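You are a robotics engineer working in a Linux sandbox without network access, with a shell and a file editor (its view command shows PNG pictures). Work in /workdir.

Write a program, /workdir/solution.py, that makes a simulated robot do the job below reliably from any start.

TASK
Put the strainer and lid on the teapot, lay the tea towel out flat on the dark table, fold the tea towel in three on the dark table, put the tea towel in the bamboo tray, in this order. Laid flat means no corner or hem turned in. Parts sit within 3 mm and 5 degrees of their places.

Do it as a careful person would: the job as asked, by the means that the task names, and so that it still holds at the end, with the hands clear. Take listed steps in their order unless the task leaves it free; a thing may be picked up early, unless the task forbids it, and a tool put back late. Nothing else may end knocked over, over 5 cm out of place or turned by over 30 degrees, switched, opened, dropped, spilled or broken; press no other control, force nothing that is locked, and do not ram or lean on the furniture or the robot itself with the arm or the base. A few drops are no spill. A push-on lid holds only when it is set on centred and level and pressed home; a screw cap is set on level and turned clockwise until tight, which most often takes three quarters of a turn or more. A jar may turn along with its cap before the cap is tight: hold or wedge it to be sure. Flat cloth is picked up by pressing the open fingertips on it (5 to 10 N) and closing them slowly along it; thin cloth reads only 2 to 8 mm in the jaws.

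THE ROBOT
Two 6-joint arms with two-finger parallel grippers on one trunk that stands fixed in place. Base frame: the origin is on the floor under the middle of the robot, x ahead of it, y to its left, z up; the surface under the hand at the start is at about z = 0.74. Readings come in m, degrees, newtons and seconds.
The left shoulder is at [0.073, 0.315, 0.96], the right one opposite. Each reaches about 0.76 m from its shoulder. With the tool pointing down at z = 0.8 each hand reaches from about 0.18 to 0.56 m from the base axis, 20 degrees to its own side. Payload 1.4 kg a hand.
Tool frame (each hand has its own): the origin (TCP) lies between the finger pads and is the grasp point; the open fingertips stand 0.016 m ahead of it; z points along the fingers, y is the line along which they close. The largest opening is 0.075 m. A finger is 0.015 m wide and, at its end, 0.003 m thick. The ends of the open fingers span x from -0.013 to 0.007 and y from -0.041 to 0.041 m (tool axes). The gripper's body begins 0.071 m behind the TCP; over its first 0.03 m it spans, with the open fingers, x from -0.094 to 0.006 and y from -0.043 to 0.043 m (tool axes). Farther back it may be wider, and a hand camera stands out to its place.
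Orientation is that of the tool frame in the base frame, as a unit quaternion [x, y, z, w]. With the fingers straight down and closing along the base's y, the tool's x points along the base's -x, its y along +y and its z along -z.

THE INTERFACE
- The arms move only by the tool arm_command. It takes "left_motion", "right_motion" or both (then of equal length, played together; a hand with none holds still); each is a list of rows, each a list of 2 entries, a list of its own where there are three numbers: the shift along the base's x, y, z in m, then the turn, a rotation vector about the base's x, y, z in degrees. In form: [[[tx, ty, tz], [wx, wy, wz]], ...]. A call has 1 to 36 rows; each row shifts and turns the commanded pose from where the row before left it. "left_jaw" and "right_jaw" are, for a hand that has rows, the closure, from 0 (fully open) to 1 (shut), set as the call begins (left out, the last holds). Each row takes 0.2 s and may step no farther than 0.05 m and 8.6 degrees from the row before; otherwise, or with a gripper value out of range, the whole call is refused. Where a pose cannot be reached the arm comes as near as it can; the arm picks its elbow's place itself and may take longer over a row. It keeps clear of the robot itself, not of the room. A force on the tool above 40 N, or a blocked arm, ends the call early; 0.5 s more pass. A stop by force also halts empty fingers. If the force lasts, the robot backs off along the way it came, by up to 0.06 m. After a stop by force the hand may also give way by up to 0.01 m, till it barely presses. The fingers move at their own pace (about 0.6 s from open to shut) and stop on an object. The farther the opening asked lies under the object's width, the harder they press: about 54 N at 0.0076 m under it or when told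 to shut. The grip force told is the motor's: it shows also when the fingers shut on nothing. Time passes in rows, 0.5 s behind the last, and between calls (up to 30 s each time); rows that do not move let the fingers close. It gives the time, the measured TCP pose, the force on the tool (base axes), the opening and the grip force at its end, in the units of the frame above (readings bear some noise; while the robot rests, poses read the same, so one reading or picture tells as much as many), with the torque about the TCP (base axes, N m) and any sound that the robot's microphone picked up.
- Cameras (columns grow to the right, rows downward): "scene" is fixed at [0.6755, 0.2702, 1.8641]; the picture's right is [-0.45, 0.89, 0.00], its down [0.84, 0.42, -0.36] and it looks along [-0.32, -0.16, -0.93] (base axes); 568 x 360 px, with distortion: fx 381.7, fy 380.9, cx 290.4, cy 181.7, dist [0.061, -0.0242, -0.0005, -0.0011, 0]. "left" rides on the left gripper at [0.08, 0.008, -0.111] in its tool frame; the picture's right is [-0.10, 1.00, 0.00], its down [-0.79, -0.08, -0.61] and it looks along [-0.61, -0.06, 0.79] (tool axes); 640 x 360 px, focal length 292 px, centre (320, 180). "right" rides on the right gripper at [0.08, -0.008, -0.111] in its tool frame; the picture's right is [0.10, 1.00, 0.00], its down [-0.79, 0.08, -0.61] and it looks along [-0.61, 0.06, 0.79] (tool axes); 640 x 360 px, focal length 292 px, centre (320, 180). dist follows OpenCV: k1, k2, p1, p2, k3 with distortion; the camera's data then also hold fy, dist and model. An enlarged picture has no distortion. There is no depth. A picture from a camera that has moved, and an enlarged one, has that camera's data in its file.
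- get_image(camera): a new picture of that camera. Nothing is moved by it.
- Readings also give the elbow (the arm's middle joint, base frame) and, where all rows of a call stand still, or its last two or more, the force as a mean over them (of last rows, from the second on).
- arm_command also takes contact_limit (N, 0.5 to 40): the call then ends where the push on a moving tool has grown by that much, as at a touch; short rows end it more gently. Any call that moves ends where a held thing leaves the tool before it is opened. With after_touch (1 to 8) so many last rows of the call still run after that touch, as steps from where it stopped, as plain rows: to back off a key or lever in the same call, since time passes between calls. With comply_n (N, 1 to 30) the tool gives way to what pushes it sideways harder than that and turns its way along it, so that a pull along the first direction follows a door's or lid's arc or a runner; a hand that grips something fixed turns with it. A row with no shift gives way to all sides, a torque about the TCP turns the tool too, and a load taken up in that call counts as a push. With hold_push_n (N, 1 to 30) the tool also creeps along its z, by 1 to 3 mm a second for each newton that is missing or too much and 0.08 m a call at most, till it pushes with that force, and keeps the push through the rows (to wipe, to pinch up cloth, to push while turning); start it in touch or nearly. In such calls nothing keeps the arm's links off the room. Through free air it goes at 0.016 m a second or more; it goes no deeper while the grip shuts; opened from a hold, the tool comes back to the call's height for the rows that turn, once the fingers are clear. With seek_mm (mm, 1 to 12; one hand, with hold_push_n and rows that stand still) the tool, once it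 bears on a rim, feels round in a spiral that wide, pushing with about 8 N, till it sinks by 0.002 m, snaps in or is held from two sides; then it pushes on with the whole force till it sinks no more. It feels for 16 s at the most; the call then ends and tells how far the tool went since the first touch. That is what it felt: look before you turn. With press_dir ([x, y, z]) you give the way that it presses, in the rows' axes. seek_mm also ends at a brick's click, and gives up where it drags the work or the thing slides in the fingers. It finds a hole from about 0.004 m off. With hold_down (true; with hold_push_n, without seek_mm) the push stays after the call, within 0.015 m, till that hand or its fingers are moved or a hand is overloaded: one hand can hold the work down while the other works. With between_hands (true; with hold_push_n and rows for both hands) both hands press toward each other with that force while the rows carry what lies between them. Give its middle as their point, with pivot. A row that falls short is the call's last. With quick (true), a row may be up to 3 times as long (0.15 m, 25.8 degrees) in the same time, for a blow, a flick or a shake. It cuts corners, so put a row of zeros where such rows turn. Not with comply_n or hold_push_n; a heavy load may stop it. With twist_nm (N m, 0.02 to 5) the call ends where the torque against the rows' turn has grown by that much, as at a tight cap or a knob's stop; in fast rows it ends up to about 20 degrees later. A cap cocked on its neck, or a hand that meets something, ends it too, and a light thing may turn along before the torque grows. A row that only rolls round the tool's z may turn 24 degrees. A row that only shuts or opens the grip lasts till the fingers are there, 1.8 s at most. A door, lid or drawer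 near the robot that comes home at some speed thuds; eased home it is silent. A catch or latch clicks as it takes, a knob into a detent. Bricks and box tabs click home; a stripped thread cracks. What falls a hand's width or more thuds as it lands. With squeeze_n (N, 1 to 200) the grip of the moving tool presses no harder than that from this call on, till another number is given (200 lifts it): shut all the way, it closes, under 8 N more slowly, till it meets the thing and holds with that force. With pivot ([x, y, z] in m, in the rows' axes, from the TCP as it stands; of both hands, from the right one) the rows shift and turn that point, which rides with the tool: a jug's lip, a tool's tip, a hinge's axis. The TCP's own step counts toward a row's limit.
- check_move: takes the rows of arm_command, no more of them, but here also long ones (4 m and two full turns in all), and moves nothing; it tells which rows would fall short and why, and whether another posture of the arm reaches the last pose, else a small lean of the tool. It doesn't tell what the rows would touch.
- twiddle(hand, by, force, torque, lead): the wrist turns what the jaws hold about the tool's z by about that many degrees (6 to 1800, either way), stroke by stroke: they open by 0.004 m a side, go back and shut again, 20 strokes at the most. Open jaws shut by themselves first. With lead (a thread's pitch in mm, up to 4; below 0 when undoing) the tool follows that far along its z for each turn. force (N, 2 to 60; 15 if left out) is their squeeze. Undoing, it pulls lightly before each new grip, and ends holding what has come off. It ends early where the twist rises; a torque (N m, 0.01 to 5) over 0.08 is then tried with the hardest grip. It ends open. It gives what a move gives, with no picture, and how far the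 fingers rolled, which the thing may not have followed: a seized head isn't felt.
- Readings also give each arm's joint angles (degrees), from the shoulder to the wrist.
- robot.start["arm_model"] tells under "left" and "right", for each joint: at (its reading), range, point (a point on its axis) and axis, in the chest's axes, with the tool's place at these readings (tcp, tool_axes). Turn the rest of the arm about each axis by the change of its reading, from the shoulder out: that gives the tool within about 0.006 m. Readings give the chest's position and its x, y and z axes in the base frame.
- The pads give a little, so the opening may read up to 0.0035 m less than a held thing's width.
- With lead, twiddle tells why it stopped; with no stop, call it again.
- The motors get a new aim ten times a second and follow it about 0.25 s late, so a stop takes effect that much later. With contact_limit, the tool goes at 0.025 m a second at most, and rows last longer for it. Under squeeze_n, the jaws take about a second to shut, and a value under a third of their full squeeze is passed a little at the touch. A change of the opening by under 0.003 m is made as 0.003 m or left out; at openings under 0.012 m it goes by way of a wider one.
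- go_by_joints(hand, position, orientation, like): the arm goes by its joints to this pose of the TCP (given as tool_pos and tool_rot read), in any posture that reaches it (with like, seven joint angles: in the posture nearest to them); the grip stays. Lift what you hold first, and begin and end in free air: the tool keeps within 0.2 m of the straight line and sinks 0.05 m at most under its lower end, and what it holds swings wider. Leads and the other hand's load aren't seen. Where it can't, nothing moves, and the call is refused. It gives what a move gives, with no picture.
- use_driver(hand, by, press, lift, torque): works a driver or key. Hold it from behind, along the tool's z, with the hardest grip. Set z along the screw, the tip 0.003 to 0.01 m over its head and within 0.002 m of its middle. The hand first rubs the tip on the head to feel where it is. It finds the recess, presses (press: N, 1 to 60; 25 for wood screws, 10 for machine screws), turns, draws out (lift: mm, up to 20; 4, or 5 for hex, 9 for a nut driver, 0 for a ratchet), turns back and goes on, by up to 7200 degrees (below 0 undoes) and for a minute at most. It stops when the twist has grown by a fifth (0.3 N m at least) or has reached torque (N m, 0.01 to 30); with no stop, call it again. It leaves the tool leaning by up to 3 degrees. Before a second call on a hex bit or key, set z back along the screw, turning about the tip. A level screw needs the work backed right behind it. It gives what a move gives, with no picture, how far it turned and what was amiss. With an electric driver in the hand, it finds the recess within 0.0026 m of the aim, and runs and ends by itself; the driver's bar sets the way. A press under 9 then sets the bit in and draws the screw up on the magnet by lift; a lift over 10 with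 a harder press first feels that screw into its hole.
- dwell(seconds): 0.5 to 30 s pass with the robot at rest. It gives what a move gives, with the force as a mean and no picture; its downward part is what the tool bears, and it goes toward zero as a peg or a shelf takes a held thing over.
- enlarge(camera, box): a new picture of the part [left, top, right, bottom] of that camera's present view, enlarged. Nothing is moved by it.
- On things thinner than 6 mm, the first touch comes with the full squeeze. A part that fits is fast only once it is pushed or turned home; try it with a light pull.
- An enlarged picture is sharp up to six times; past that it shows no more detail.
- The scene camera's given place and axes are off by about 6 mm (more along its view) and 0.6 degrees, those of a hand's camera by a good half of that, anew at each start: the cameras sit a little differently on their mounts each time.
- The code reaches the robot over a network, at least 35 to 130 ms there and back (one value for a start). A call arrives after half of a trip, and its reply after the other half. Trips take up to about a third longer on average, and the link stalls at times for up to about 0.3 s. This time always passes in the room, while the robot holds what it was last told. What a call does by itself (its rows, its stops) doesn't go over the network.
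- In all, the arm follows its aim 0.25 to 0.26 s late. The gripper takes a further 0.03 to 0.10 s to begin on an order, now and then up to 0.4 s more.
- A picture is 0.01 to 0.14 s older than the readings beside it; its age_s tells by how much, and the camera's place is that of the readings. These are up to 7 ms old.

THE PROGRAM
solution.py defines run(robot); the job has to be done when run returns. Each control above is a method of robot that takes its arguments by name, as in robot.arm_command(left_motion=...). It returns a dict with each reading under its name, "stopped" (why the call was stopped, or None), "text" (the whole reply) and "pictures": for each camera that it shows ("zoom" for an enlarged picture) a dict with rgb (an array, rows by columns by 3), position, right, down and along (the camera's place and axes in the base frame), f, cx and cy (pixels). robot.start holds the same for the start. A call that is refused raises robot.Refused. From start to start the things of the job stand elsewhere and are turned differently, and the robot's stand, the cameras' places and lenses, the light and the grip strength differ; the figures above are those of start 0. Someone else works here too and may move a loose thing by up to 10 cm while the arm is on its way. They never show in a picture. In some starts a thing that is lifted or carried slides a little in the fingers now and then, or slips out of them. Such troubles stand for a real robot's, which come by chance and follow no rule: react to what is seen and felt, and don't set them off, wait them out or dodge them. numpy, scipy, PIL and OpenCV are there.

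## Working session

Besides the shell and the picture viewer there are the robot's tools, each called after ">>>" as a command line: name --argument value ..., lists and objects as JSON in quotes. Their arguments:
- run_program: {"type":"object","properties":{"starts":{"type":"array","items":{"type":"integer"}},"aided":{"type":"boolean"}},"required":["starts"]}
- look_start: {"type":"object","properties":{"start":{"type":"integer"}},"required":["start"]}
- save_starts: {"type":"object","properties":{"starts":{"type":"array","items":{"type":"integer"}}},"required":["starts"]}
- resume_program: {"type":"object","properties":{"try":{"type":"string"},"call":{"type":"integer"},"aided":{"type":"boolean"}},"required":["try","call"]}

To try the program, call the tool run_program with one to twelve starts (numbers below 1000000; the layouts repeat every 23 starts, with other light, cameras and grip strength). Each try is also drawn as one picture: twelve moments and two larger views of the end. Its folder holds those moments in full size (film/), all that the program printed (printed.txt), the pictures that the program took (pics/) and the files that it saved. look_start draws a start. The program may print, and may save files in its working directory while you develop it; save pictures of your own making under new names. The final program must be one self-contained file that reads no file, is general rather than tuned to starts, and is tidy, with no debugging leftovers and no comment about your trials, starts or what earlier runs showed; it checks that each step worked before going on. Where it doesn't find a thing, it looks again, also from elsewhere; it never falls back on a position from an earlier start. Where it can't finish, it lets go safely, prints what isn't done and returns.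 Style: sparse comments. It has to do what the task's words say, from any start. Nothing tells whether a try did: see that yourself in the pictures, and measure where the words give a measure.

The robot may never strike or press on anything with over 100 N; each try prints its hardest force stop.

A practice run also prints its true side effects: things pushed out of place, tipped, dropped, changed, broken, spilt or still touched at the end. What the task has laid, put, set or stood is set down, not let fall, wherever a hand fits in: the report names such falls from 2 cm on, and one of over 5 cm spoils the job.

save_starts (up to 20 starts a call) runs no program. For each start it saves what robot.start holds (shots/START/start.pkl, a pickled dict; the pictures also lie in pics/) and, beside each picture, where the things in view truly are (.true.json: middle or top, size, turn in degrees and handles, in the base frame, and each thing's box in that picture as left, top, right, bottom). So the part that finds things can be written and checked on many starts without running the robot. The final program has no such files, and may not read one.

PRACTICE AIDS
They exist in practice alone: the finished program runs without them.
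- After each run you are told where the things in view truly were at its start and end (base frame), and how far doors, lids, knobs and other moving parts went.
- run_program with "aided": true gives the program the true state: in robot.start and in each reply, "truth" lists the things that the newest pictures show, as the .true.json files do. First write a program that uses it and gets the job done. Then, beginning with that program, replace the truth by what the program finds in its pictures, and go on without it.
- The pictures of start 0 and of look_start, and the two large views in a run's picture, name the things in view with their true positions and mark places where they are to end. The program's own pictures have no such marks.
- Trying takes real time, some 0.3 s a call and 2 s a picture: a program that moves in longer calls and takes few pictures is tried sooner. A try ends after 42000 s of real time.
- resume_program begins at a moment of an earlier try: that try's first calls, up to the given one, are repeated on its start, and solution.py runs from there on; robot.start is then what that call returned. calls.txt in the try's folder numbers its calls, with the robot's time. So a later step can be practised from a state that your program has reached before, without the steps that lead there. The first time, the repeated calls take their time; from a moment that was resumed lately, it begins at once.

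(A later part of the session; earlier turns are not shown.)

```bash
cd /workdir && cat src/f_towel.py
```

```text
class Towel:
    """Spreads, folds and stows the towel."""

    STEPS = "lay the tea towel out flat", "fold the tea towel in three", "put the tea towel in the tray"
    HOVER = TABLE + 0.12
    RUN = 0.44
    THIRD = 0.133
    # Ways to pinch: how far in, the angle between the fingers' line and the way in, and the closure to begin with.
    FLAT = (0.015, 90, 0.5), (0.017, 65, 0.5), (0.014, 45, 0.5), (0.017, 90, 0.3)
    BUNCHED = (0.015, 90, 0.5), (0.027, 90, 0.4), (0.012, 0, 0.5), (0.02, 60, 0.3)
    # The worth of a hem of cloth folded from corner to corner: by whether it is a short one, and by its layer.
    HEMS = {(True, 1): 1.6, (True, -1): 0.2, (False, 1): 0.35, (False, -1): 0.03}

    def __init__(self, rig, room, planner):
        self.rig, self.room, self.planner = rig, room, planner
        self.grips, self.corners, self.missed, self.done = {}, {}, [], []
        self.stage, self.scoops, self.hung, self.luck = 0, 0, np.zeros(2), np.random.default_rng(1)

    def find(self):
        """The towel as it lies, with the hands out of the way; it looks again with them elsewhere."""
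        for way in range(3):
            self.planner.park(way=way)
            if shape := self.look():
                return shape
        raise Failure("the tea towel is not to be seen")

    def look(self):
        whole = self.rig.look("scene")
        if not self.grips:
            self.room.survey(whole)
        grid = Grid([0.05, -0.9], [0.95, 0.9], 0.004)
        blue = whole.sample(Colours(whole.rgb, 0.6).blue.astype(np.float32), grid.points()) > 0.5
        parts = blobs(morph(morph(blue, cv2.MORPH_CLOSE, 5), cv2.MORPH_OPEN, 2), 200)
        if not parts:
            return None
        cells = grid.place(np.argwhere(morph(parts[0], cv2.MORPH_DILATE, 10)))
        view = self.rig.close_up("scene", on_cloth(cells))
        shape = Shape(view, Grid(cells.min(0), cells.max(0), 0.001))
        if shape.area < 0.005:
            return None
        cut = shape.outline[~view.shows(on_cloth(shape.outline), 3)]
        if len(cut) < 5 or self.grips:
            return shape
        shared = on_cloth(shape.about(cut[len(cut) // 2], 0.07)[::7])
        return Shape(widened(view, self.peek(cut), shared), Grid(cells.min(0) - 0.07, cells.max(0) + 0.07, 0.001))

    def peek(self, places):
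        """A hand's picture of what lies round places at the edge of the scene camera's view."""
        hand = min(HANDS, key=lambda h: self.reach(h, places.mean(0)))
        out = places.mean(0) - self.rig.arms[hand].base
        radius, lean = np.interp(norm(out), [0.2, 0.47, 0.7], [0.22, 0.27, 0.48]), np.interp(norm(out), [0.3, 0.47], [0, 18])
        self.planner.travel({hand: self.rig.polar(hand, SIDE[hand] * bearing(out), radius, 0.98, lean)}, jaws={hand: 0})
        self.rig.sight(hand)
        return self.rig.close_up(hand, on_cloth(np.concatenate([places + 0.1 * heading(a) for a in range(0, 360, 45)])))

    def ways(self, pick, hand):
        """Ways for a hand to pinch its corner: a place, the line along which the fingers close, and their closure."""
        c = pick[hand]
        side = np.sign(left_of(c.inward) @ (pick[OTHER[hand]].tip - c.tip)) if len(pick) == 2 else 1
        return [(c.tip + inset * c.inward, heading(bearing(c.inward) + side * angle), closure)
                for inset, angle, closure in (self.FLAT if c.flat else self.BUNCHED)]

    def press(self, spots, rots):
        """Sets open fingertips on the cloth and leans on them; returns the hands that got there."""
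        rig = self.rig

        def pose(h, z):
            floor = TABLE + 0.006 * (self.room.off_tray(spots[h][0]) < 0)
            return at(spots[h][0], floor + z) - TIP * rots[h][:, 2], rots[h]

        def pressed(h):
            pos, rot = pose(h, -0.006)
            return pos - rig.arms[h].give(pos, rot, 6 * UP), rot

        rig.move({h: [pose(h, 0.022)] for h in spots}, step=0.04, jaws={h: spot[2] for h, spot in spots.items()})
        rig.settle(spots)
        hands = [h for h in spots if norm(rig.tip(h)[:2] - spots[h][0]) < 0.015]
        if hands and rig.move({h: [pose(h, 0), pressed(h)] for h in hands}, step=0.008) and len(hands) == 2:
            for h in hands:
                rig.move({h: [pressed(h)]}, step=0.008)
        return hands

    def pinch(self, pick):
        """Pinches the cloth up at each hand's corner, trying its ways in turn; lets go if one hand has no luck."""
        rig, spots, down = self.rig, {}, False
        self.corners, rounds = pick, list(zip(*(self.ways(pick, h) for h in pick)))
        for tries in rounds:
            hands = [h for h in pick if h not in self.grips]
            spots.update({h: way for h, way in zip(pick, tries) if h in hands})
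            rots, cost = self.planner.grips(spots)
            if cost > 12:
                continue
            if down:
                rig.move({h: [(rig.pos(h) + 0.015 * UP, rig.rot(h))] for h in hands}, step=0.04)
            elif self.planner.travel({h: (at(spots[h][0], self.HOVER), rots[h]) for h in hands}, jaws={h: spots[h][2] for h in hands}):
                for h in hands:
                    rig.sight(h)
            else:
                break
            down = True
            if hands := self.press({h: spots[h] for h in hands}, rots):
                rig.jaws(dict.fromkeys(hands, 1), rows=2)
            least = 0.0008 if tries is rounds[-1] else 0.00135
            self.grips.update({h: rots[h] for h in hands if rig.width(h) >= least and rig.squeeze(h) > 4.5})
            if len(self.grips) == len(pick):
                self.missed = []
                return True
        self.missed += [c.tip for h, c in pick.items() if h not in self.grips]
        if down:
            self.grips = rots
            self.release()
        return False

    def holds(self):
        return not self.rig.slipped & set(self.grips)

    def release(self):
        hands, self.grips = list(self.grips), {}
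        self.rig.jaws(dict.fromkeys(hands, 0.3))
        self.rig.settle(hands)
        self.rig.shift({h: 0.02 * UP - 0.035 * self.rig.rot(h)[:, 2] for h in hands}, step=0.025)

    def carry(self, tips, ends, **options):
        """Takes the held cloth along a path, going on after a stop unless it has slipped."""
        for _ in range(3):
            stopped = self.planner.follow(tips, ends, **options)
            if not self.holds():
                raise Mishap
            gaps = np.max([norm(np.array(points) - self.rig.tip(h)) for h, points in tips.items()], 0)
            if not stopped or gaps[-1] < 0.02:
                return
            tips = {h: points[min(gaps.argmin() + 1, len(points) - 1):] for h, points in tips.items()}
        if gaps[-1] > 0.05:
            raise Mishap

    def put_down(self):
        """Lays down whatever is still held: where it was taken if it is hardly lifted, trailed out if it hangs from one hand."""
        rig = self.rig
        lost = [h for h in self.grips if h in rig.slipped]
        if lost:
            rig.jaws(dict.fromkeys(lost, 0.3))
        self.grips = {h: rot for h, rot in self.grips.items() if h not in lost}
        low = all(rig.tip(h)[2] < TABLE + 0.14 for h in self.grips)
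        if lost and not low:
            self.planner.park(lost)
            with contextlib.suppress(Mishap):
                self.trail_out(*self.grips)
        if self.grips and low:
            self.planner.follow({h: [at(rig.tip(h), TABLE + 0.025)] for h in self.grips}, self.grips, step=0.03)
        elif self.grips and self.holds():
            spots = self.plot(list(self.grips), 0.2 * (len(self.grips) - 1), 0.2, 0.2, 0.1, range(-90, 91, 30))[0]
            self.planner.follow({h: [at(p, max(rig.tip(h)[2], TABLE + 0.1)), at(p, TABLE + 0.02)] for h, p in spots.items()}, self.grips)
        if self.grips:
            self.release()

    def stretch(self):
        """Draws the hands apart until the cloth is taut, eases off, and returns its span."""
        rig = self.rig
        rig.settle()
        while self.holds():
            line = rig.tip("left") - rig.tip("right")
            lag = (rig.aim["left"][0] - rig.aim["right"][0] - rig.reading("left")[0] + rig.reading("right")[0]) @ unit(line)
            if lag > 0.026:
                by = unit(line) * (lag - 0.004) / 2
                rig.shift({"left": -by, "right": by})
                rig.settle()
            elif norm(line) < 0.42:
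                if not rig.shift({h: SIDE[h] * 0.018 * unit(line) for h in HANDS}):
                    continue
            else:
                rig.slipped |= {h for h in HANDS if rig.width(h) < 0.0005}
            if self.holds():
                return norm(rig.tip("left") - rig.tip("right"))
        raise Mishap

    def reach(self, hand, spot, most=0.52):
        radius = norm(spot - self.rig.arms[hand].base)
        return (over(radius, most, 0.06) + over(radius, most - 0.2, 0.5) + over(-radius, -0.25, 0.06)
                + over(-spot[..., 0], -0.275, 0.025))

    def access(self, hand, spot, most=0.52):
        """The cost of pinching or letting go at a place; far out the hand leans, and needs room behind it."""
        room, out = self.room, spot - self.rig.arms[hand].base
        behind = spot - unit(out) * np.interp(norm(out), [0.42, 0.56], [0, 0.12])[..., None]
        crowding = over(-room.off_things(spot), -0.07, 0.04) + np.minimum(over(-room.off_things(behind), -0.05, 0.022), 1.5)
        return (self.reach(hand, spot, most) + crowding
                + over(-abs(room.off_tray(spot)), -0.03, 0.025) + over(-room.on_table(spot), -0.02, 0.012))

    def strain(self, pick):
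        """The cost of the hands' turns for a pick, in the easier of two ways."""
        return min(self.planner.grips({h: self.ways(pick, h)[k] for h in pick})[1] + k for k in (0, 2))

    def plot(self, hands, span, run, width, border, angles, extra=None, judge=None, taper=0.0, most=0.52):
        """The best place to lay hanging cloth: the hands' last places, and the way in which it trails."""
        room = self.room
        x, y, angle = np.meshgrid(room.near + np.arange(0.025, 0.56, 0.015), np.arange(-0.6, 0.61, 0.015), list(angles))
        middle, trail = np.c_[x.ravel(), y.ravel()], heading(angle.ravel())
        across = left_of(trail) * np.sign(trail[:, :1])
        spots = {h: middle + SIDE[h] * span / 2 * across for h in hands}
        cost = sum(self.access(h, p, most) + self.reach(h, p + trail * run, 0.7) for h, p in spots.items())
        for spot, radius, _ in room.solids():
            a, b = dot(spot - middle, trail), dot(spot - middle, across)
            gap = np.hypot(np.maximum(abs(a - run / 2) - run / 2, 0), np.maximum(abs(b) - width / 2, 0)) - radius
            cost = cost + over(-gap, -0.04, 0.025)
        keep = np.argsort(cost)[:8000]
        spots, trail = {h: p[keep] for h, p in spots.items()}, trail[keep]
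        cover = [(a * run, b * (width - 2 * a * taper)) for a in np.linspace(0, 1, 9) for b in np.linspace(-0.5, 0.5, 5)]
        cloth = middle[keep, None] + np.array(cover) @ np.stack([trail, across[keep]], 1)
        cost = cost[keep] + over(-room.on_table(cloth).min(1), -border, 0.015) + (extra(spots, trail, room.off_tray(cloth)) if extra else 0)
        least = np.inf
        for k in np.argsort(cost)[np.arange(24) ** 2 // 2]:
            place = {h: p[k] for h, p in spots.items()}, trail[k]
            if cost[k] < least and (total := cost[k] + (judge(*place) if judge else 0)) < least:
                least, best = total, place
        self.cost = least
        return best

    def flat_plot(self, span):
        """The place for laying the towel flat, away from the robot, by a short hem."""
        def extra(spots, trail, tray):
            wall = over(spots["left"][:, 0], self.room.far - 0.065, 0.02) + over(spots["right"][:, 0], self.room.far - 0.05, 0.012)
            return ((1 + trail[:, 0]) / 0.04 + over(-tray.min(1), -0.035, 0.02) + wall
                    + sum(self.reach(h, p + self.RUN * trail) + 0.5 * self.access(h, p + 0.39 * trail) for h, p in spots.items()))

        def judge(spots, trail):
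            return self.headroom(spots, trail)[0] + self.fit(spots, trail, self.RUN, 0.425)

        return self.plot(HANDS, span, 0.4, 0.3, 0.025, range(156, 205, 4), extra, judge, most=0.7)

    def fit(self, spots, trail, along, height):
        """The cost of holding a short hem at a point over the trail."""
        tips = {h: at(p + along * trail, TABLE + height) for h, p in spots.items()}
        return sum(self.planner.choices(h, tips[h], tool(bearing(-trail) + SIDE[h] * 45, 20), tips[OTHER[h]])[2].min() for h in HANDS)

    def headroom(self, spots, trail):
        """The cost of letting go of a short hem at the far places, and the lowest height at which the hands fit in."""
        return min((self.fit(spots, trail, 0, z) + 70 * (z - 0.04), z) for z in (0.04, 0.055, 0.07))

    def interim_plot(self, span, run, start, border, angles, hems, taper=0.0):
        """A place where short hems, given by their ends along and to the left of the trail, are easy to take next."""
        def picks(spots, trail, hem):
            middle = (spots["left"] + spots["right"]) / 2
            a, b = (middle + p * trail + q * left_of(trail) for p, q in hem)
            along = unit(b - a)
            square = left_of(along) * np.sign(dot(left_of(along), middle + trail * run / 2 - a))[..., None]
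            return [{h: Corner(a, unit(square + along), 1, True), OTHER[h]: Corner(b, unit(square - along), 1, True)} for h in HANDS]

        def burden(pick):
            return sum(self.access(h, c.tip) + over(-self.planner.off_arm(h, c.tip, pick[OTHER[h]].tip), -0.23, 0.03)
                       for h, c in pick.items())

        def extra(spots, trail, tray):
            costs = [np.min([burden(pick) for pick in picks(spots, trail, hem)], 0) for hem in hems]
            far = sum(over(norm(p + start * trail - self.rig.arms[h].base), 0.72, 0.02) for h, p in spots.items())
            return np.min(costs, 0) + 0.5 * np.minimum(np.max(costs, 0), 6) + (tray < 0).mean(1) + far

        def judge(spots, trail):
            return self.strain(min((pick for hem in hems for pick in picks(spots, trail, hem)), key=burden))

        return self.plot(HANDS, span, run, span + 0.03, border, angles, extra, judge, taper)

    def turned(self, inward):
        """The hands' turns that keep each pinch as it was made when the way into the cloth changes."""
        return {h: turn([0, 0, bearing(inward[h]) - bearing(self.corners[h].inward)]) @ rot for h, rot in self.grips.items()}

    def pitched(self, way, lean):
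        """The same for cloth that leads one way from all hands, with the fingers leaning that way."""
        return {h: turn(at(-lean * left_of(way), 0)) @ rot for h, rot in self.turned(dict.fromkeys(self.grips, way)).items()}

    def sweep(self, spots, trail, way, ends, **options):
        """Carries the cloth through points given by distance along the trail and height."""
< truncated lines 274-280 >
...nds=0.8)
        way = np.array([(length + drag - 0.08, length - 0.03), (drag + 0.07, 0.07), (0.03, 0.04), (0, 0.008)])
        self.sweep(spots, trail, way + [0, floor], ends, step=0.04)
        self.release()

    def hang(self, middle, trail, apart, ends):
        """Lifts the towel clear of the table between the hands, and returns its span."""
        across = left_of(trail) * np.sign(trail[0])
        self.carry({h: [at(self.rig.tip(h), TABLE + 0.1)] + [at(middle + SIDE[h] * apart / 2 * across, TABLE + z) for z in (0.36, 0.44)]
                    for h in HANDS}, ends, ease=3)
        return self.stretch()

    def lay_flat(self, span, ends):
        """Lays the towel, hanging near the robot by a short hem, out as far as it goes."""
        spots, trail = self.flat_plot(span)
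        self.sweep(spots, trail, [(self.RUN, 0.425)], ends, ease=3)
        way = np.array([(0.91, 0.385), (0.63, 0.29), (0.31, 0.185), (0.11, 0.095), (0, self.headroom(spots, trail)[1])]) * [self.RUN, 1]
        self.sweep(spots, trail, way, ends, step=0.04, ease=3)
        self.release()

    def lay_end(self, span):
        """Lays the hem that hangs free where both hands can take it from behind, and the rest in pleats."""
        spots, trail = self.interim_plot(span, 0.21, 0.31, 0.025, range(-40, 41, 8), [((0.21, 0.145), (0.21, -0.145))])
        ends = self.turned({h: trail - SIDE[h] * left_of(trail) for h in HANDS})
        self.sweep(spots, trail, [(0.31, 0.43)], ends, ease=5)
        way = [(0.24, 0.37), (0.09, 0.3), (0, 0.26), (0.01, 0.19), (0.11, 0.11), (0.06, 0.06), (0, 0.02)]
        self.sweep(spots, trail, way, ends, step=0.04, ease=2)
        self.release()

    def turn_over(self, span):
        """Lays the hem that hangs free toward the robot, other side up: a corner that was creased under then lies open."""
        spots, trail = self.interim_plot(span, 0.28, 0.28, 0.025, range(148, 213, 8), [((0.25, 0.145), (0.25, -0.145))])
        ends = self.turned({h: SIDE[h] * left_of(trail) - trail for h in HANDS})
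        self.sweep(spots, trail, [(0.28, 0.43)], ends, ease=3)
        way = [(0.21, 0.37), (0.07, 0.28), (-0.01, 0.17), (0.03, 0.12), (0.09, 0.07), (0.13, 0.02)]
        self.sweep(spots, trail, way, ends, step=0.04, ease=2)
        self.release()

    def lay_peaks(self, span, top):
        """Lays the towel folded from corner to corner; top is the side of the upper layer's short hem, or 0 if that isn't known."""
        hems = [((0, s * span / 2), (0.22, s * (span / 2 - 0.15))) for s in (1, -1) if s != -top]
        angles = [*range(-40, 41, 10)] + [*range(140, 221, 10)] * abs(top)
        spots, trail = self.interim_plot(span, 0.26, 0.34, 0.015, angles, hems, 0.15)
        self.lay(spots, trail, 0.23, 0.11, self.turned({h: spots[OTHER[h]] - spots[h] for h in HANDS}))

    def trail_out(self, hand):
        """Hangs the towel by one corner and trails it out on the table."""
        def extra(spots, trail, tray):
            tail = spots[hand] + trail * 0.48
            return self.access(OTHER[hand], tail) + self.reach(hand, tail, 0.61) + 0.5 * (tray < 0).mean(1)

        spots, trail = self.plot([hand], 0, 0.55, 0.2, 0.05, -SIDE[hand] * np.arange(45, 136, 15), extra)
        ends, tip, self.hung = self.turned({hand: trail}), self.rig.tip(hand), spots[hand]
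        start = spots[hand] + trail * 0.55
        self.carry({hand: [at(tip, max(tip[2], TABLE + 0.15)), at((tip[:2] + start) / 2, TABLE + 0.45)]}, ends)
        self.lay(spots, trail, 0.47, 0.08, ends)

    def spread(self, behind, top, creased):
        """Hangs the towel between the two held corners, feels which they are, and lays it down."""
        apart = min(norm(self.corners["left"].tip - self.corners["right"].tip) - 0.05, 0.38)
        spots, trail = self.flat_plot(min(apart, 0.27))
        ends = self.turned({h: (trail if behind else -trail) + SIDE[h] * left_of(trail) for h in HANDS})
        ends = {h: turn(at(40 * behind * left_of(trail), 0)) @ rot for h, rot in ends.items()}
        along = self.RUN if behind and all(c.flat for c in self.corners.values()) else 0.33
        span = self.hang((spots["left"] + spots["right"]) / 2 + along * trail, trail, apart, ends)
        if span < 0.33 and behind:
            self.lay_flat(span, ends)
        elif span < 0.33:
            self.turn_over(span) if creased else self.lay_end(span)
        elif span < 0.415:
            hems = [((0, s * span / 2), (0.27, s * span / 2)) for s in (1, -1)]
            spots, trail = self.interim_plot(span, 0.37, 0.37, 0.06, range(-50, 51, 10), hems)
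            self.lay(spots, trail, 0.29, 0.08, self.turned({h: trail - SIDE[h] * left_of(trail) for h in HANDS}), 0.025)
        else:
            self.lay_peaks(span, top)

    def worth(self, shape, a, b):
        """How much hanging the towel between a left and a right corner should open it."""
        apart, trust = norm(a.tip - b.tip), a.trust * b.trust
        if a.layer or b.layer:
            return 0 if a.layer and b.layer else trust * self.HEMS[apart < 0.33, a.layer + b.layer]
        behind = shape.behind(a, b)
        astride = np.interp(min((behind > 0.02).sum(), (behind < -0.02).sum()) * shape.grid.cell ** 2, [0.0003, 0.0015], [0, 1])
        crumpled = np.interp(shape.area, [0.048, 0.058], [1, 0])
        if apart > 0.44 or any(c.layer for c in shape.corners):
            return trust * (0.3 + 0.4 * max(crumpled, astride * (shape.area < 0.09))) * (1, 1.7, 1.3)[shape.top_side(a, b)]
        if apart > 0.33:
            _, _, length, width = shape.box()
            twisted = astride * (shape.area < min(0.064, 0.8 * length * width))
            return max(trust, 0.35 * crumpled * (apart > 0.93 * length)) * (0.1 + 0.65 * max(crumpled, twisted))
        if not (0.245 < apart < 0.32 and (shape.area > 0.108 or shape.hemmed(a, b))):
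            short = np.interp(apart, [0.19, 0.245, 0.25], [0.4 * crumpled, crumpled, 1])
            return 0.8 * trust * short * (1 - 0.7 * astride * (1 - crumpled)) * (0.5 if shape.area > 0.095 else 1)
        if a.flat and b.flat:
            return 3.0 if behind.mean() > 0 else 1.6
        return 0.5 if shape.area > 0.095 else 1.5 * min(trust / 0.7, 1) * (1 if shape.twist(*((b, a) if a.flat else (a, b))) < 42 else 0.2)

    def options(self, shape):
        """Corners for one hand or for both, with their worth."""
        corners = [c for c in shape.corners if c.trust > 0.6 or shape.area < 0.085]
        if shape.area > 0.07 and not any(c.layer for c in corners):
            corners += [c for c in shape.box_corners() if all(norm(c.tip - d.tip) > 0.03 for d in corners)]
        extent = norm(shape.hull - shape.middle).max()
        for h in HANDS:
            edge = shape.outline[self.access(h, shape.outline).argmin()]
            for c in corners + [Corner(edge, unit(shape.about(edge, 0.04).mean(0) - edge), 0, False)]:
                worth = (0.14 + 0.2 * abs(c.layer)) * c.trust + 0.18 * (norm(c.tip - shape.middle) / extent) ** 2
                yield worth * np.interp(shape.area, [0.035, 0.06], [1, 0.2]) * (0.4 if norm(c.tip - self.hung) < 0.06 else 1), {h: c}
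        for a, b in itertools.permutations(corners, 2):
            if shape.area > 0.027 and norm(a.tip - b.tip) > 0.18 and a.tip[1] > b.tip[1] - 0.08:
                yield self.worth(shape, a, b), {"left": a, "right": b}

    @staticmethod
    def kind(shape, pick):
        """One corner, or two that span a short hem (taken from before or behind), a long hem or a diagonal."""
        size = int(np.digitize(norm(np.ptp([c.tip for c in pick.values()], axis=0)), [0.1, 0.33, 0.44]))
        return size, size == 1 and bool(shape.behind(*pick.values()).mean() > 0)

    def choose(self, shape):
        """The most promising corners; a kind of step that was just repeated counts for less."""
        def merit(worth, pick):
            repeats = len(list(itertools.takewhile(self.kind(shape, pick).__eq__, self.done[::-1])))
            burden = sum(0.2 * self.access(h, c.tip + 0.015 * c.inward) + 0.7 * sum(norm(c.tip - p) < 0.04 for p in self.missed)
                         for h, c in pick.items())
            return np.log(worth + 1e-4) - 0.5 * repeats - burden + self.luck.normal(0, 0.07)

        most, best = -np.inf, None
        for value, pick in sorted(((merit(*option), option[1]) for option in self.options(shape)), key=lambda o: -o[0]):
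            if value > most and (value := value - (self.strain(pick) / 8) ** 2) > most:
                most, best = value, pick
        return best

    def open_up(self, shape):
        pick = self.choose(shape)
        if not self.pinch(pick):
            return
        self.done.append(self.kind(shape, pick))
        if len(pick) == 1:
            self.trail_out(*pick)
        else:
            self.spread(self.done[-1][1], shape.top_side(*pick.values()), shape.area > 0.112 and not shape.flat())

    def fold(self, shape):
        """Lifts the near hem and lays the towel back and forth in three layers, a finger's room from the tray."""
        room, axis, corners = self.room, shape.box()[1], shape.near_corners()
        if not self.pinch(corners):
            return
        half = norm(corners["left"].tip - corners["right"].tip) / 2 - 0.014
        middle = (corners["left"].tip + corners["right"].tip) / 2 + 0.011 * axis
        middle = middle + axis * (max(room.near, 0.25) + 0.02 - middle[0])
        spare = room.off_things(middle + 0.146 * left_of(axis) + np.linspace(0, 0.2, 9)[:, None] * axis).min() - 0.03
        middle = middle + left_of(axis) * np.clip(min((0.045 - room.off_tray(shape.outline).min()) / 0.6, spare), 0, 0.05)
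        self.sweep({h: middle + SIDE[h] * half * left_of(axis) for h in HANDS}, axis, [(0.01, 0.06), (0, 0.245)], self.grips, step=0.035)
        shape = self.look()
        if shape is None:
            raise Mishap
        far = shape.ends(axis)
        across = unit(far["left"] - far["right"])
        if abs(norm(far["left"] - far["right"]) - 0.29) > 0.03:
            raise Mishap
        hem = {h: (far["left"] + far["right"]) / 2 + SIDE[h] * half * across for h in HANDS}
        way = [(self.THIRD - 0.01, 0.255), (-0.02, 0.115), (0.02, 0.1), (self.THIRD - 0.04, 0.045), (self.THIRD - 0.011, 0.018)]
        self.sweep(hem, left_of(across), way, self.grips, step=0.03)
        self.release()

    def lies_ready(self, shape):
        """Whether flat cloth lies free on the table, with its near hem within reach of both hands."""
        room = self.room
        free = min(room.on_table(shape.hull).min() + 0.008, room.off_tray(shape.outline).min(), room.off_things(shape.outline).min())
        return free > 0 and shape.box()[1][0] > 0.9 and len(self.missed) < 3 and self.strain(shape.near_corners()) < 8

    def folded(self, shape, fill=0.87):
        _, _, length, width = shape.box()
        return 0.265 < length < 0.325 and 0.122 < width < 0.168 and shape.area > fill * length * width

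    def stowed(self, shape):
        return self.folded(shape, 0.8) and self.room.off_tray(shape.hull).max() < 0.002

    def scoop(self, end, axis):
        """Slides the right hand's lower finger under an end of the folded towel; whether it then holds all layers."""
        rig, hand = self.rig, "right"
        end = end + left_of(axis) * (0, 0.01, -0.01)[self.scoops % 3]
        level, gap, self.scoops = tool(bearing(axis) - 90), self.room.off_tray(end), self.scoops + 1
        back, tilt = np.interp(gap, [0.015, 0.03], [0.007, 0.014]), np.interp(gap, [0.02, 0.052], [20, 45])

        def pose(along, z, tilt, force=0):
            rot = turn(at(-tilt * left_of(axis), 0)) @ level
            pos = at(end + along * axis, TABLE + z) + rot @ [0, 0.033 * np.sign(rot[2, 1]), -TIP]
            return pos - rig.arms[hand].give(pos, rot, force * UP), rot

        pos, rot = pose(-back, 0.09, tilt)
        if not self.planner.travel({hand: (pos + TIP * rot[:, 2], rot)}, jaws={hand: 0.2}):
            return False
        rig.sight(hand)
        rig.move({hand: [pose(-back, 0.026, tilt)]}, step=0.04)
        rig.settle([hand])
        rig.move({hand: [pose(-back, 0, tilt), pose(-back, -0.006, tilt, 1)]}, step=0.008)
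        under = [pose(0, -0.006, max(tilt, 32), 1), pose(0.035, -0.006, 45, 1)]
        rig.move({hand: under}, step=0.005, swing=3, hold_push_n=1, press_dir=[0, 0, -1])
        rig.settle([hand])
        rig.jaws({hand: 1}, rows=2)
        self.grips, self.corners = {hand: level}, {hand: Corner(end, axis, 1, False)}
        self.snap('pinched')
        if rig.width(hand) > (0.0031 if self.scoops < 3 else 0.0012):
            return True
        self.slide_out(axis, 0.035 + back / 2, 0.2)
        return False

    def slide_out(self, axis, distance, closure):
        """Opens the right hand and draws its finger out from under the cloth."""
        self.grips = {}
        self.rig.jaws({"right": closure})
        self.rig.settle(["right"])
        self.rig.shift({"right": at(-distance * axis, 0.004)}, step=0.01)
        self.rig.shift({"right": 0.05 * UP})

    def stow(self, shape):
        """Hangs the folded towel by one end and lays it along the tray."""
        middle, axis, length, _ = shape.box()
        axis = axis * np.sign(axis[1])
        end = middle - axis * length / 2
        if not self.scoop(end, axis):
            return
        centre, trail, _ = self.room.tray
        top, spots = end + 0.09 * axis + [0.03, 0], {"right": centre - 0.108 * trail}
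        self.sweep({"right": end}, axis, [(0.03, 0.08), (0.07, 0.2)], self.pitched(axis, 15), step=0.035)
        self.carry({"right": [at(top, TABLE + 0.33)]}, self.pitched(unit(top - self.rig.arms["right"].base), 45), step=0.035)
        self.sweep(spots, trail, [(0.32, 0.32)], self.pitched(trail, 45))
        self.rig.call("dwell", seconds=0.8)
        self.snap('hung')
        way = [(0.32, 0.28), (0.24, 0.225), (0.12, 0.13), (0.04, 0.05), (0, 0.016)]
        self.sweep(spots, trail, way, self.pitched(trail, 0), step=0.03)
        self.slide_out(trail, 0.02, 0.7)

    def finish(self, seconds):
        """Does whichever step the towel's state calls for, until it lies folded in the tray."""
        end, tried_fold = self.rig.state["t"] + seconds, False
        while self.rig.state["t"] < end:
            shape = self.find()
            try:
                if tried_fold and self.stowed(shape):
                    self.stage = 3
                    return
                if tried_fold and self.folded(shape) and self.scoops < 5 and self.room.off_tray(shape.middle) > 0:
                    self.stage = 2
                    self.stow(shape)
                elif tried_fold := shape.flat() and self.lies_ready(shape):
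                    self.stage, self.scoops = 1, 0
                    self.fold(shape)
                else:
                    self.stage = 0
                    self.open_up(shape)
            except Mishap:
                self.put_down()
        raise Failure("the tea towel has taken too long")
```

```bash
cd /workdir && cat src/e_shape.py && cat src/z_run.py && sed -n 270,284p src/f_towel.py
```

```text
Corner = collections.namedtuple("Corner", "tip inward trust flat layer", defaults=[0])


class Shape:
    """The towel as seen from above: its outline, and the corners that stick out."""

    PERIOD, STRIPE = 0.0424, 0.0175

    def __init__(self, view, grid):
        self.grid = grid
        points = grid.points(TABLE + 0.003)
        colours = Colours(view.rgb, 0.6)
        blue = view.sample(morph(colours.blue, cv2.MORPH_OPEN, 1).astype(np.float32), points) > 0.5
        near = cv2.distanceTransform((~blue).astype(np.uint8), cv2.DIST_L2, 5) * grid.cell < 0.017
        pale = view.sample(white_or_blue(colours).astype(np.float32), points) > 0.5
        parts = blobs(morph(morph(near & pale, cv2.MORPH_OPEN, 1), cv2.MORPH_CLOSE, 2))
        self.mask = ndimage.binary_fill_holes(parts[0]) if parts else np.zeros(grid.shape, bool)
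        self.area = self.mask.sum() * grid.cell ** 2
        if not parts:
            return
        warm = view.sample(colours.warm, points)
        white, dark = np.percentile(warm[self.mask], [88, 6])
        self.dye = np.clip((white - warm) / (white - dark), 0, 1).astype(np.float32)
        contour = cv2.findContours(self.mask.astype(np.uint8), cv2.RETR_EXTERNAL, cv2.CHAIN_APPROX_NONE)[0][0]
        self.outline = grid.place(contour[:, 0, ::-1])
        self.hull = self.outline[cv2.convexHull(self.outline.astype(np.float32), returnPoints=False)[:, 0]]
        self.cells = grid.place(np.argwhere(self.mask))
        self.middle = self.cells.mean(0)

    def about(self, point, radius):
        return self.cells[norm(self.cells - point) < radius]

    def weave(self, t):
        return np.clip(0.5 + (self.STRIPE / 2 - abs(t % self.PERIOD - self.PERIOD / 2)) / 0.004, 0, 1) / 2

    def likeness(self, tip, inward):
        """How well a free corner of the woven pattern fits near a tip (0 to 1), with its place and bisector."""
        ab = Grid([-0.0051, -0.0051], [0.035, 0.035], 0.0026).points()[..., :2].reshape(-1, 2) + 0.0012
        inside = ab.min(1) > 0
        dye = self.weave(ab).sum(1)
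        weight = np.exp(-norm(ab) / 0.02)
        cover = blur(self.mask, 0.7)

        def misfit(v):
            hems = heading(v[..., 2:4]) * v[..., 4:6, None]
            p = v[..., None, :2] / 1000 + ab @ hems
            seen = self.grid.read(cover, p)
            wrong = np.where(inside, seen * (2 * (self.grid.read(self.dye, p) - dye)) ** 2 + (1 - seen) ** 2, seen ** 2)
            warp = ((v[..., 3] - v[..., 2] - 90) / 130) ** 2 + 0.5 * ((v[..., 4:6] - 1) ** 2).sum(-1)
            return np.minimum(wrong, 1) @ weight / weight.sum() + warp

        best = np.r_[tip * 1000, bearing(inward) - 45, bearing(inward) + 45, 1, 1]
        spread = np.array([3, 3, 18, 18, 0.08, 0.08])
        draw = np.random.default_rng(0)
        for _ in range(9):
            trials = best + draw.normal(size=(150, 6)) * spread
            elite = trials[np.argsort(misfit(trials))[:12]]
            best, spread = elite.mean(0), 0.5 * elite.std(0) + 0.45 * spread
        return 1 - float(misfit(best)), best[:2] / 1000, heading(best[2:4].mean())

    def share(self, radius):
        """For each point of the outline, the part of a disc about it that is cloth."""
        kernel = disc(int(radius / self.grid.cell)).astype(np.float32)
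        return self.grid.read(cv2.filter2D(self.mask.astype(np.float32), -1, kernel / kernel.sum()), self.outline)

    def corners(self):
        """Points that stick out, each with the way into the cloth and the chance that it is a true corner."""
        wide, close = self.share(0.016), self.share(0.006)
        found = []
        for k in np.argsort(wide):
            tip = self.outline[k]
            around = norm(self.outline - tip) < 0.008
            if wide[k] > 0.43 or wide[k] > wide[around].min() or any(norm(tip - c.tip) < 0.016 for c in found):
                continue
            inward = unit(self.about(tip, 0.03).mean(0) - tip)
            like, place, bisector = self.likeness(tip, inward)
            like -= 0.6 * max(0, close[around].min() - 0.36)
            white = 1 - np.clip(2 * self.grid.read(self.dye, self.about(tip, 0.008)).mean(), 0, 1)
            narrow = np.clip((0.3 - len(self.about(tip, 0.04)) * self.grid.cell ** 2 / (np.pi * 0.04 ** 2)) / 0.15, 0, 1)
            trust = max(np.clip((like - 0.78) / 0.18, 0, 1), 0.1 + (0.2 + 0.45 * white) * narrow)
            found.append(Corner(place, bisector, trust, True) if like > 0.9 else Corner(tip, inward, trust, False))
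        return found and self.layered(found)

    def hemmed(self, a, b):
        """Whether one straight hem runs between two corners, of which at least one lies flat."""
        gaps = norm(np.linspace(a.tip, b.tip, 20)[:, None] - self.outline[::2]).min(1)
        along = unit(b.tip - a.tip)
        square = all(abs(abs(c.inward @ along) - 0.7) < 0.2 for c in (a, b) if c.flat)
        return (a.flat or b.flat) and square and gaps.max() < 0.015

    def behind(self, left, right):
        """How far each cell lies on the robot's side of the line between two hands' corners."""
        return (self.cells - left.tip) @ left_of(unit(left.tip - right.tip))

    def twist(self, a, b):
        """How far the weave on top, well inside a short hem, is turned from that hem; 180 is the most."""
        along = unit(b.tip - a.tip)
        probe = a.tip + 0.2 * along + 0.17 * left_of(along) * np.sign(left_of(along) @ (self.middle - a.tip))
        inside = (norm(self.grid.points()[..., :2] - probe) < 0.04) & morph(self.mask, cv2.MORPH_ERODE, 4)
        slope = np.tensordot([1, 1j], np.gradient(blur(self.dye, 1.5)), 1)[inside] / complex(*along)
        return abs(np.angle((slope ** 4 / (abs(slope) ** 2 + 1e-9)).sum(), deg=True))

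    def layered(self, corners):
        """The corners as they are judged together; on cloth folded from corner to corner, the other two get their layer."""
        ends = max(itertools.product(corners, repeat=2), key=lambda pair: norm(pair[0].tip - pair[1].tip))
        span, across = norm(ends[0].tip - ends[1].tip), left_of(unit(ends[0].tip - ends[1].tip))
        across = across * np.sign(across @ (self.middle - ends[0].tip))
        overhang = ((self.cells - ends[0].tip) @ across < -0.04).sum() * self.grid.cell ** 2
        if span < 0.4 or not 0.048 < self.area < 0.095 or overhang > 0.004:
            return [c._replace(trust=max(c.trust, 0.8)) if any(norm(c.tip - d.tip) > 0.44 for d in corners) else c for c in corners]
        found, peaks = [], {}
        for c in corners:
            near, far = sorted(ends, key=lambda end: norm(c.tip - end.tip))
            gap, height = norm(c.tip - near.tip), (c.tip - near.tip) @ across
            if gap < 0.05:
                found.append(c._replace(trust=max(c.trust, 0.3 if gap else np.interp(span, [0.4, 0.46], [0.5, 0.95]))))
            elif c.flat or height > 0.13 and norm(c.tip - far.tip) > 0.34:
                peak = c._replace(trust=max(c.trust, np.interp(height, [0.13, 0.21], [0.2, 0.8])))
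                peaks.setdefault(near is ends[0], []).append((peak, self.twist(near, peak)))
        peaks = [max(side, key=lambda peak: peak[0].trust) for side in peaks.values()]
        limit = np.mean([twist for _, twist in peaks]) if len(peaks) == 2 and min(c.trust for c, _ in peaks) > 0.5 else 42
        return found + [c._replace(layer=1 if twist < limit else -1) for c, twist in peaks]

    def top_side(self, left, right):
        """Seen from a fold between two corners: 1 if the upper layer's short hem is, or will be, on the left, -1 on the right, else 0."""
        behind = self.behind(left, right)
        if min(behind.max(), -behind.min()) > 0.13:
            far = self.cells[behind.argmin()]
            return int(np.sign(norm(far - right.tip) - norm(far - left.tip)))
        side = left_of(self.middle - (left.tip + right.tip) / 2)
        return int(np.sign(sum(c.trust * c.layer * np.sign(side @ (c.tip - self.middle)) for c in self.corners)))

    def extreme(self, direction):
        return self.hull[np.argmax(self.hull @ direction)]

    def ends(self, axis):
        """The left and the right corner at the end to which the axis points."""
        return {h: self.extreme(axis + SIDE[h] * left_of(axis) * np.sign(axis[0])) for h in HANDS}

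    def near_corners(self):
        axis = self.box()[1]
        return {h: Corner(tip, unit(axis - SIDE[h] * left_of(axis)), 1, True) for h, tip in self.ends(-axis).items()}

    def frame(self):
        """The corners of the tightest rectangle, each with the way inward."""
        middle, axis, length, width = self.box()
        sides = [(a * axis, b * left_of(axis)) for a in (1, -1) for b in (1, -1)]
        return [(middle + (a * length + b * width) / 2, -unit(a + b)) for a, b in sides]

    def box_corners(self):
        return [Corner(self.outline[norm(self.outline - p).argmin()], inward, 0.6, False) for p, inward in self.frame()]

    def flat(self):
        """Whether the cloth has its full size and its pale border all round, with no dark square at a turned-in edge."""
        _, _, length, width = self.box()
        full = max(0.114, 0.965 * cv2.contourArea(self.hull.astype(np.float32)))
        if self.area < full or not (0.4 < length < 0.445 and 0.28 < width < 0.325):
            return False
        dark = (self.dye > 0.8) & self.mask & ~morph(self.mask, cv2.MORPH_ERODE, 5)
        if cv2.boxFilter(dark.astype(np.float32), -1, (25, 25), normalize=False).max() > 5:
            return False
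        return all(norm(self.outline - p).min() < 0.022 or any(c.flat and norm(c.tip - p) < 0.035 for c in self.corners)
                   for p, _ in self.frame())

    def box(self):
        """The tightest rectangle round the cloth: middle, long axis, length and width."""
        middle, size, angle = cv2.minAreaRect(self.hull.astype(np.float32))
        axis = heading(angle if size[0] > size[1] else angle + 90)
        return np.array(middle), axis * np.sign(axis[0]), max(size), min(size)


def look_round(rig, room):
    """Surveys the table, with the hands in other places until the teapot and the tray are both seen."""
    for way in range(6):
        rig.rise(way)
        room.survey(rig.look("scene"))
        if room.pot is not None and room.tray is not None:
            return
    raise Failure("the teapot or the tray is not to be seen")


def run(robot):
    rig, room = Rig(robot), Room()
    planner = Planner(rig, room)
    teapot, towel = Teapot(rig, room, planner), Towel(rig, room, planner)
    try:
        look_round(rig, room)
        rig.calibrate()
        teapot.close()
        towel.finish(1800)
        if not teapot.still_closed():
            teapot.close()
            planner.park()
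        print("Done: the teapot is closed and the folded tea towel lies in the tray.")
    except (Failure, Mishap, robot.Refused) as reason:
        with contextlib.suppress(Mishap, robot.Refused):
            teapot.put_down()
            towel.put_down()
        undone = [f"put the {part.name} on the teapot" for part in teapot.PARTS if part.name not in teapot.placed]
        print(f"Stopped: {str(reason) or 'a move went wrong'}. Not done:", "; ".join(undone + list(towel.STEPS[towel.stage:])))
        return {h: turn(at(-lean * left_of(way), 0)) @ rot for h, rot in self.turned(dict.fromkeys(self.grips, way)).items()}

    def sweep(self, spots, trail, way, ends, **options):
        """Carries the cloth through points given by distance along the trail and height."""
        self.carry({h: [at(p + trail * a, TABLE + z) for a, z in way] for h, p in spots.items()}, ends, **options)

    def lay(self, spots, trail, length, drag, ends, floor=0.0):
        """Lowers hanging cloth while drawing it along, and lets go."""
        floor = max(floor, 0.016 * any(self.room.off_tray(p) < 0.025 for p in spots.values()))
        self.sweep(spots, trail, [(length + drag, length + 0.03 + floor)], ends)
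        self.rig.call("dwell", seconds=0.8)
        way = np.array([(length + drag - 0.08, length - 0.03), (drag + 0.07, 0.07), (0.03, 0.04), (0, 0.008)])
        self.sweep(spots, trail, way + [0, floor], ends, step=0.04)
        self.release()
```

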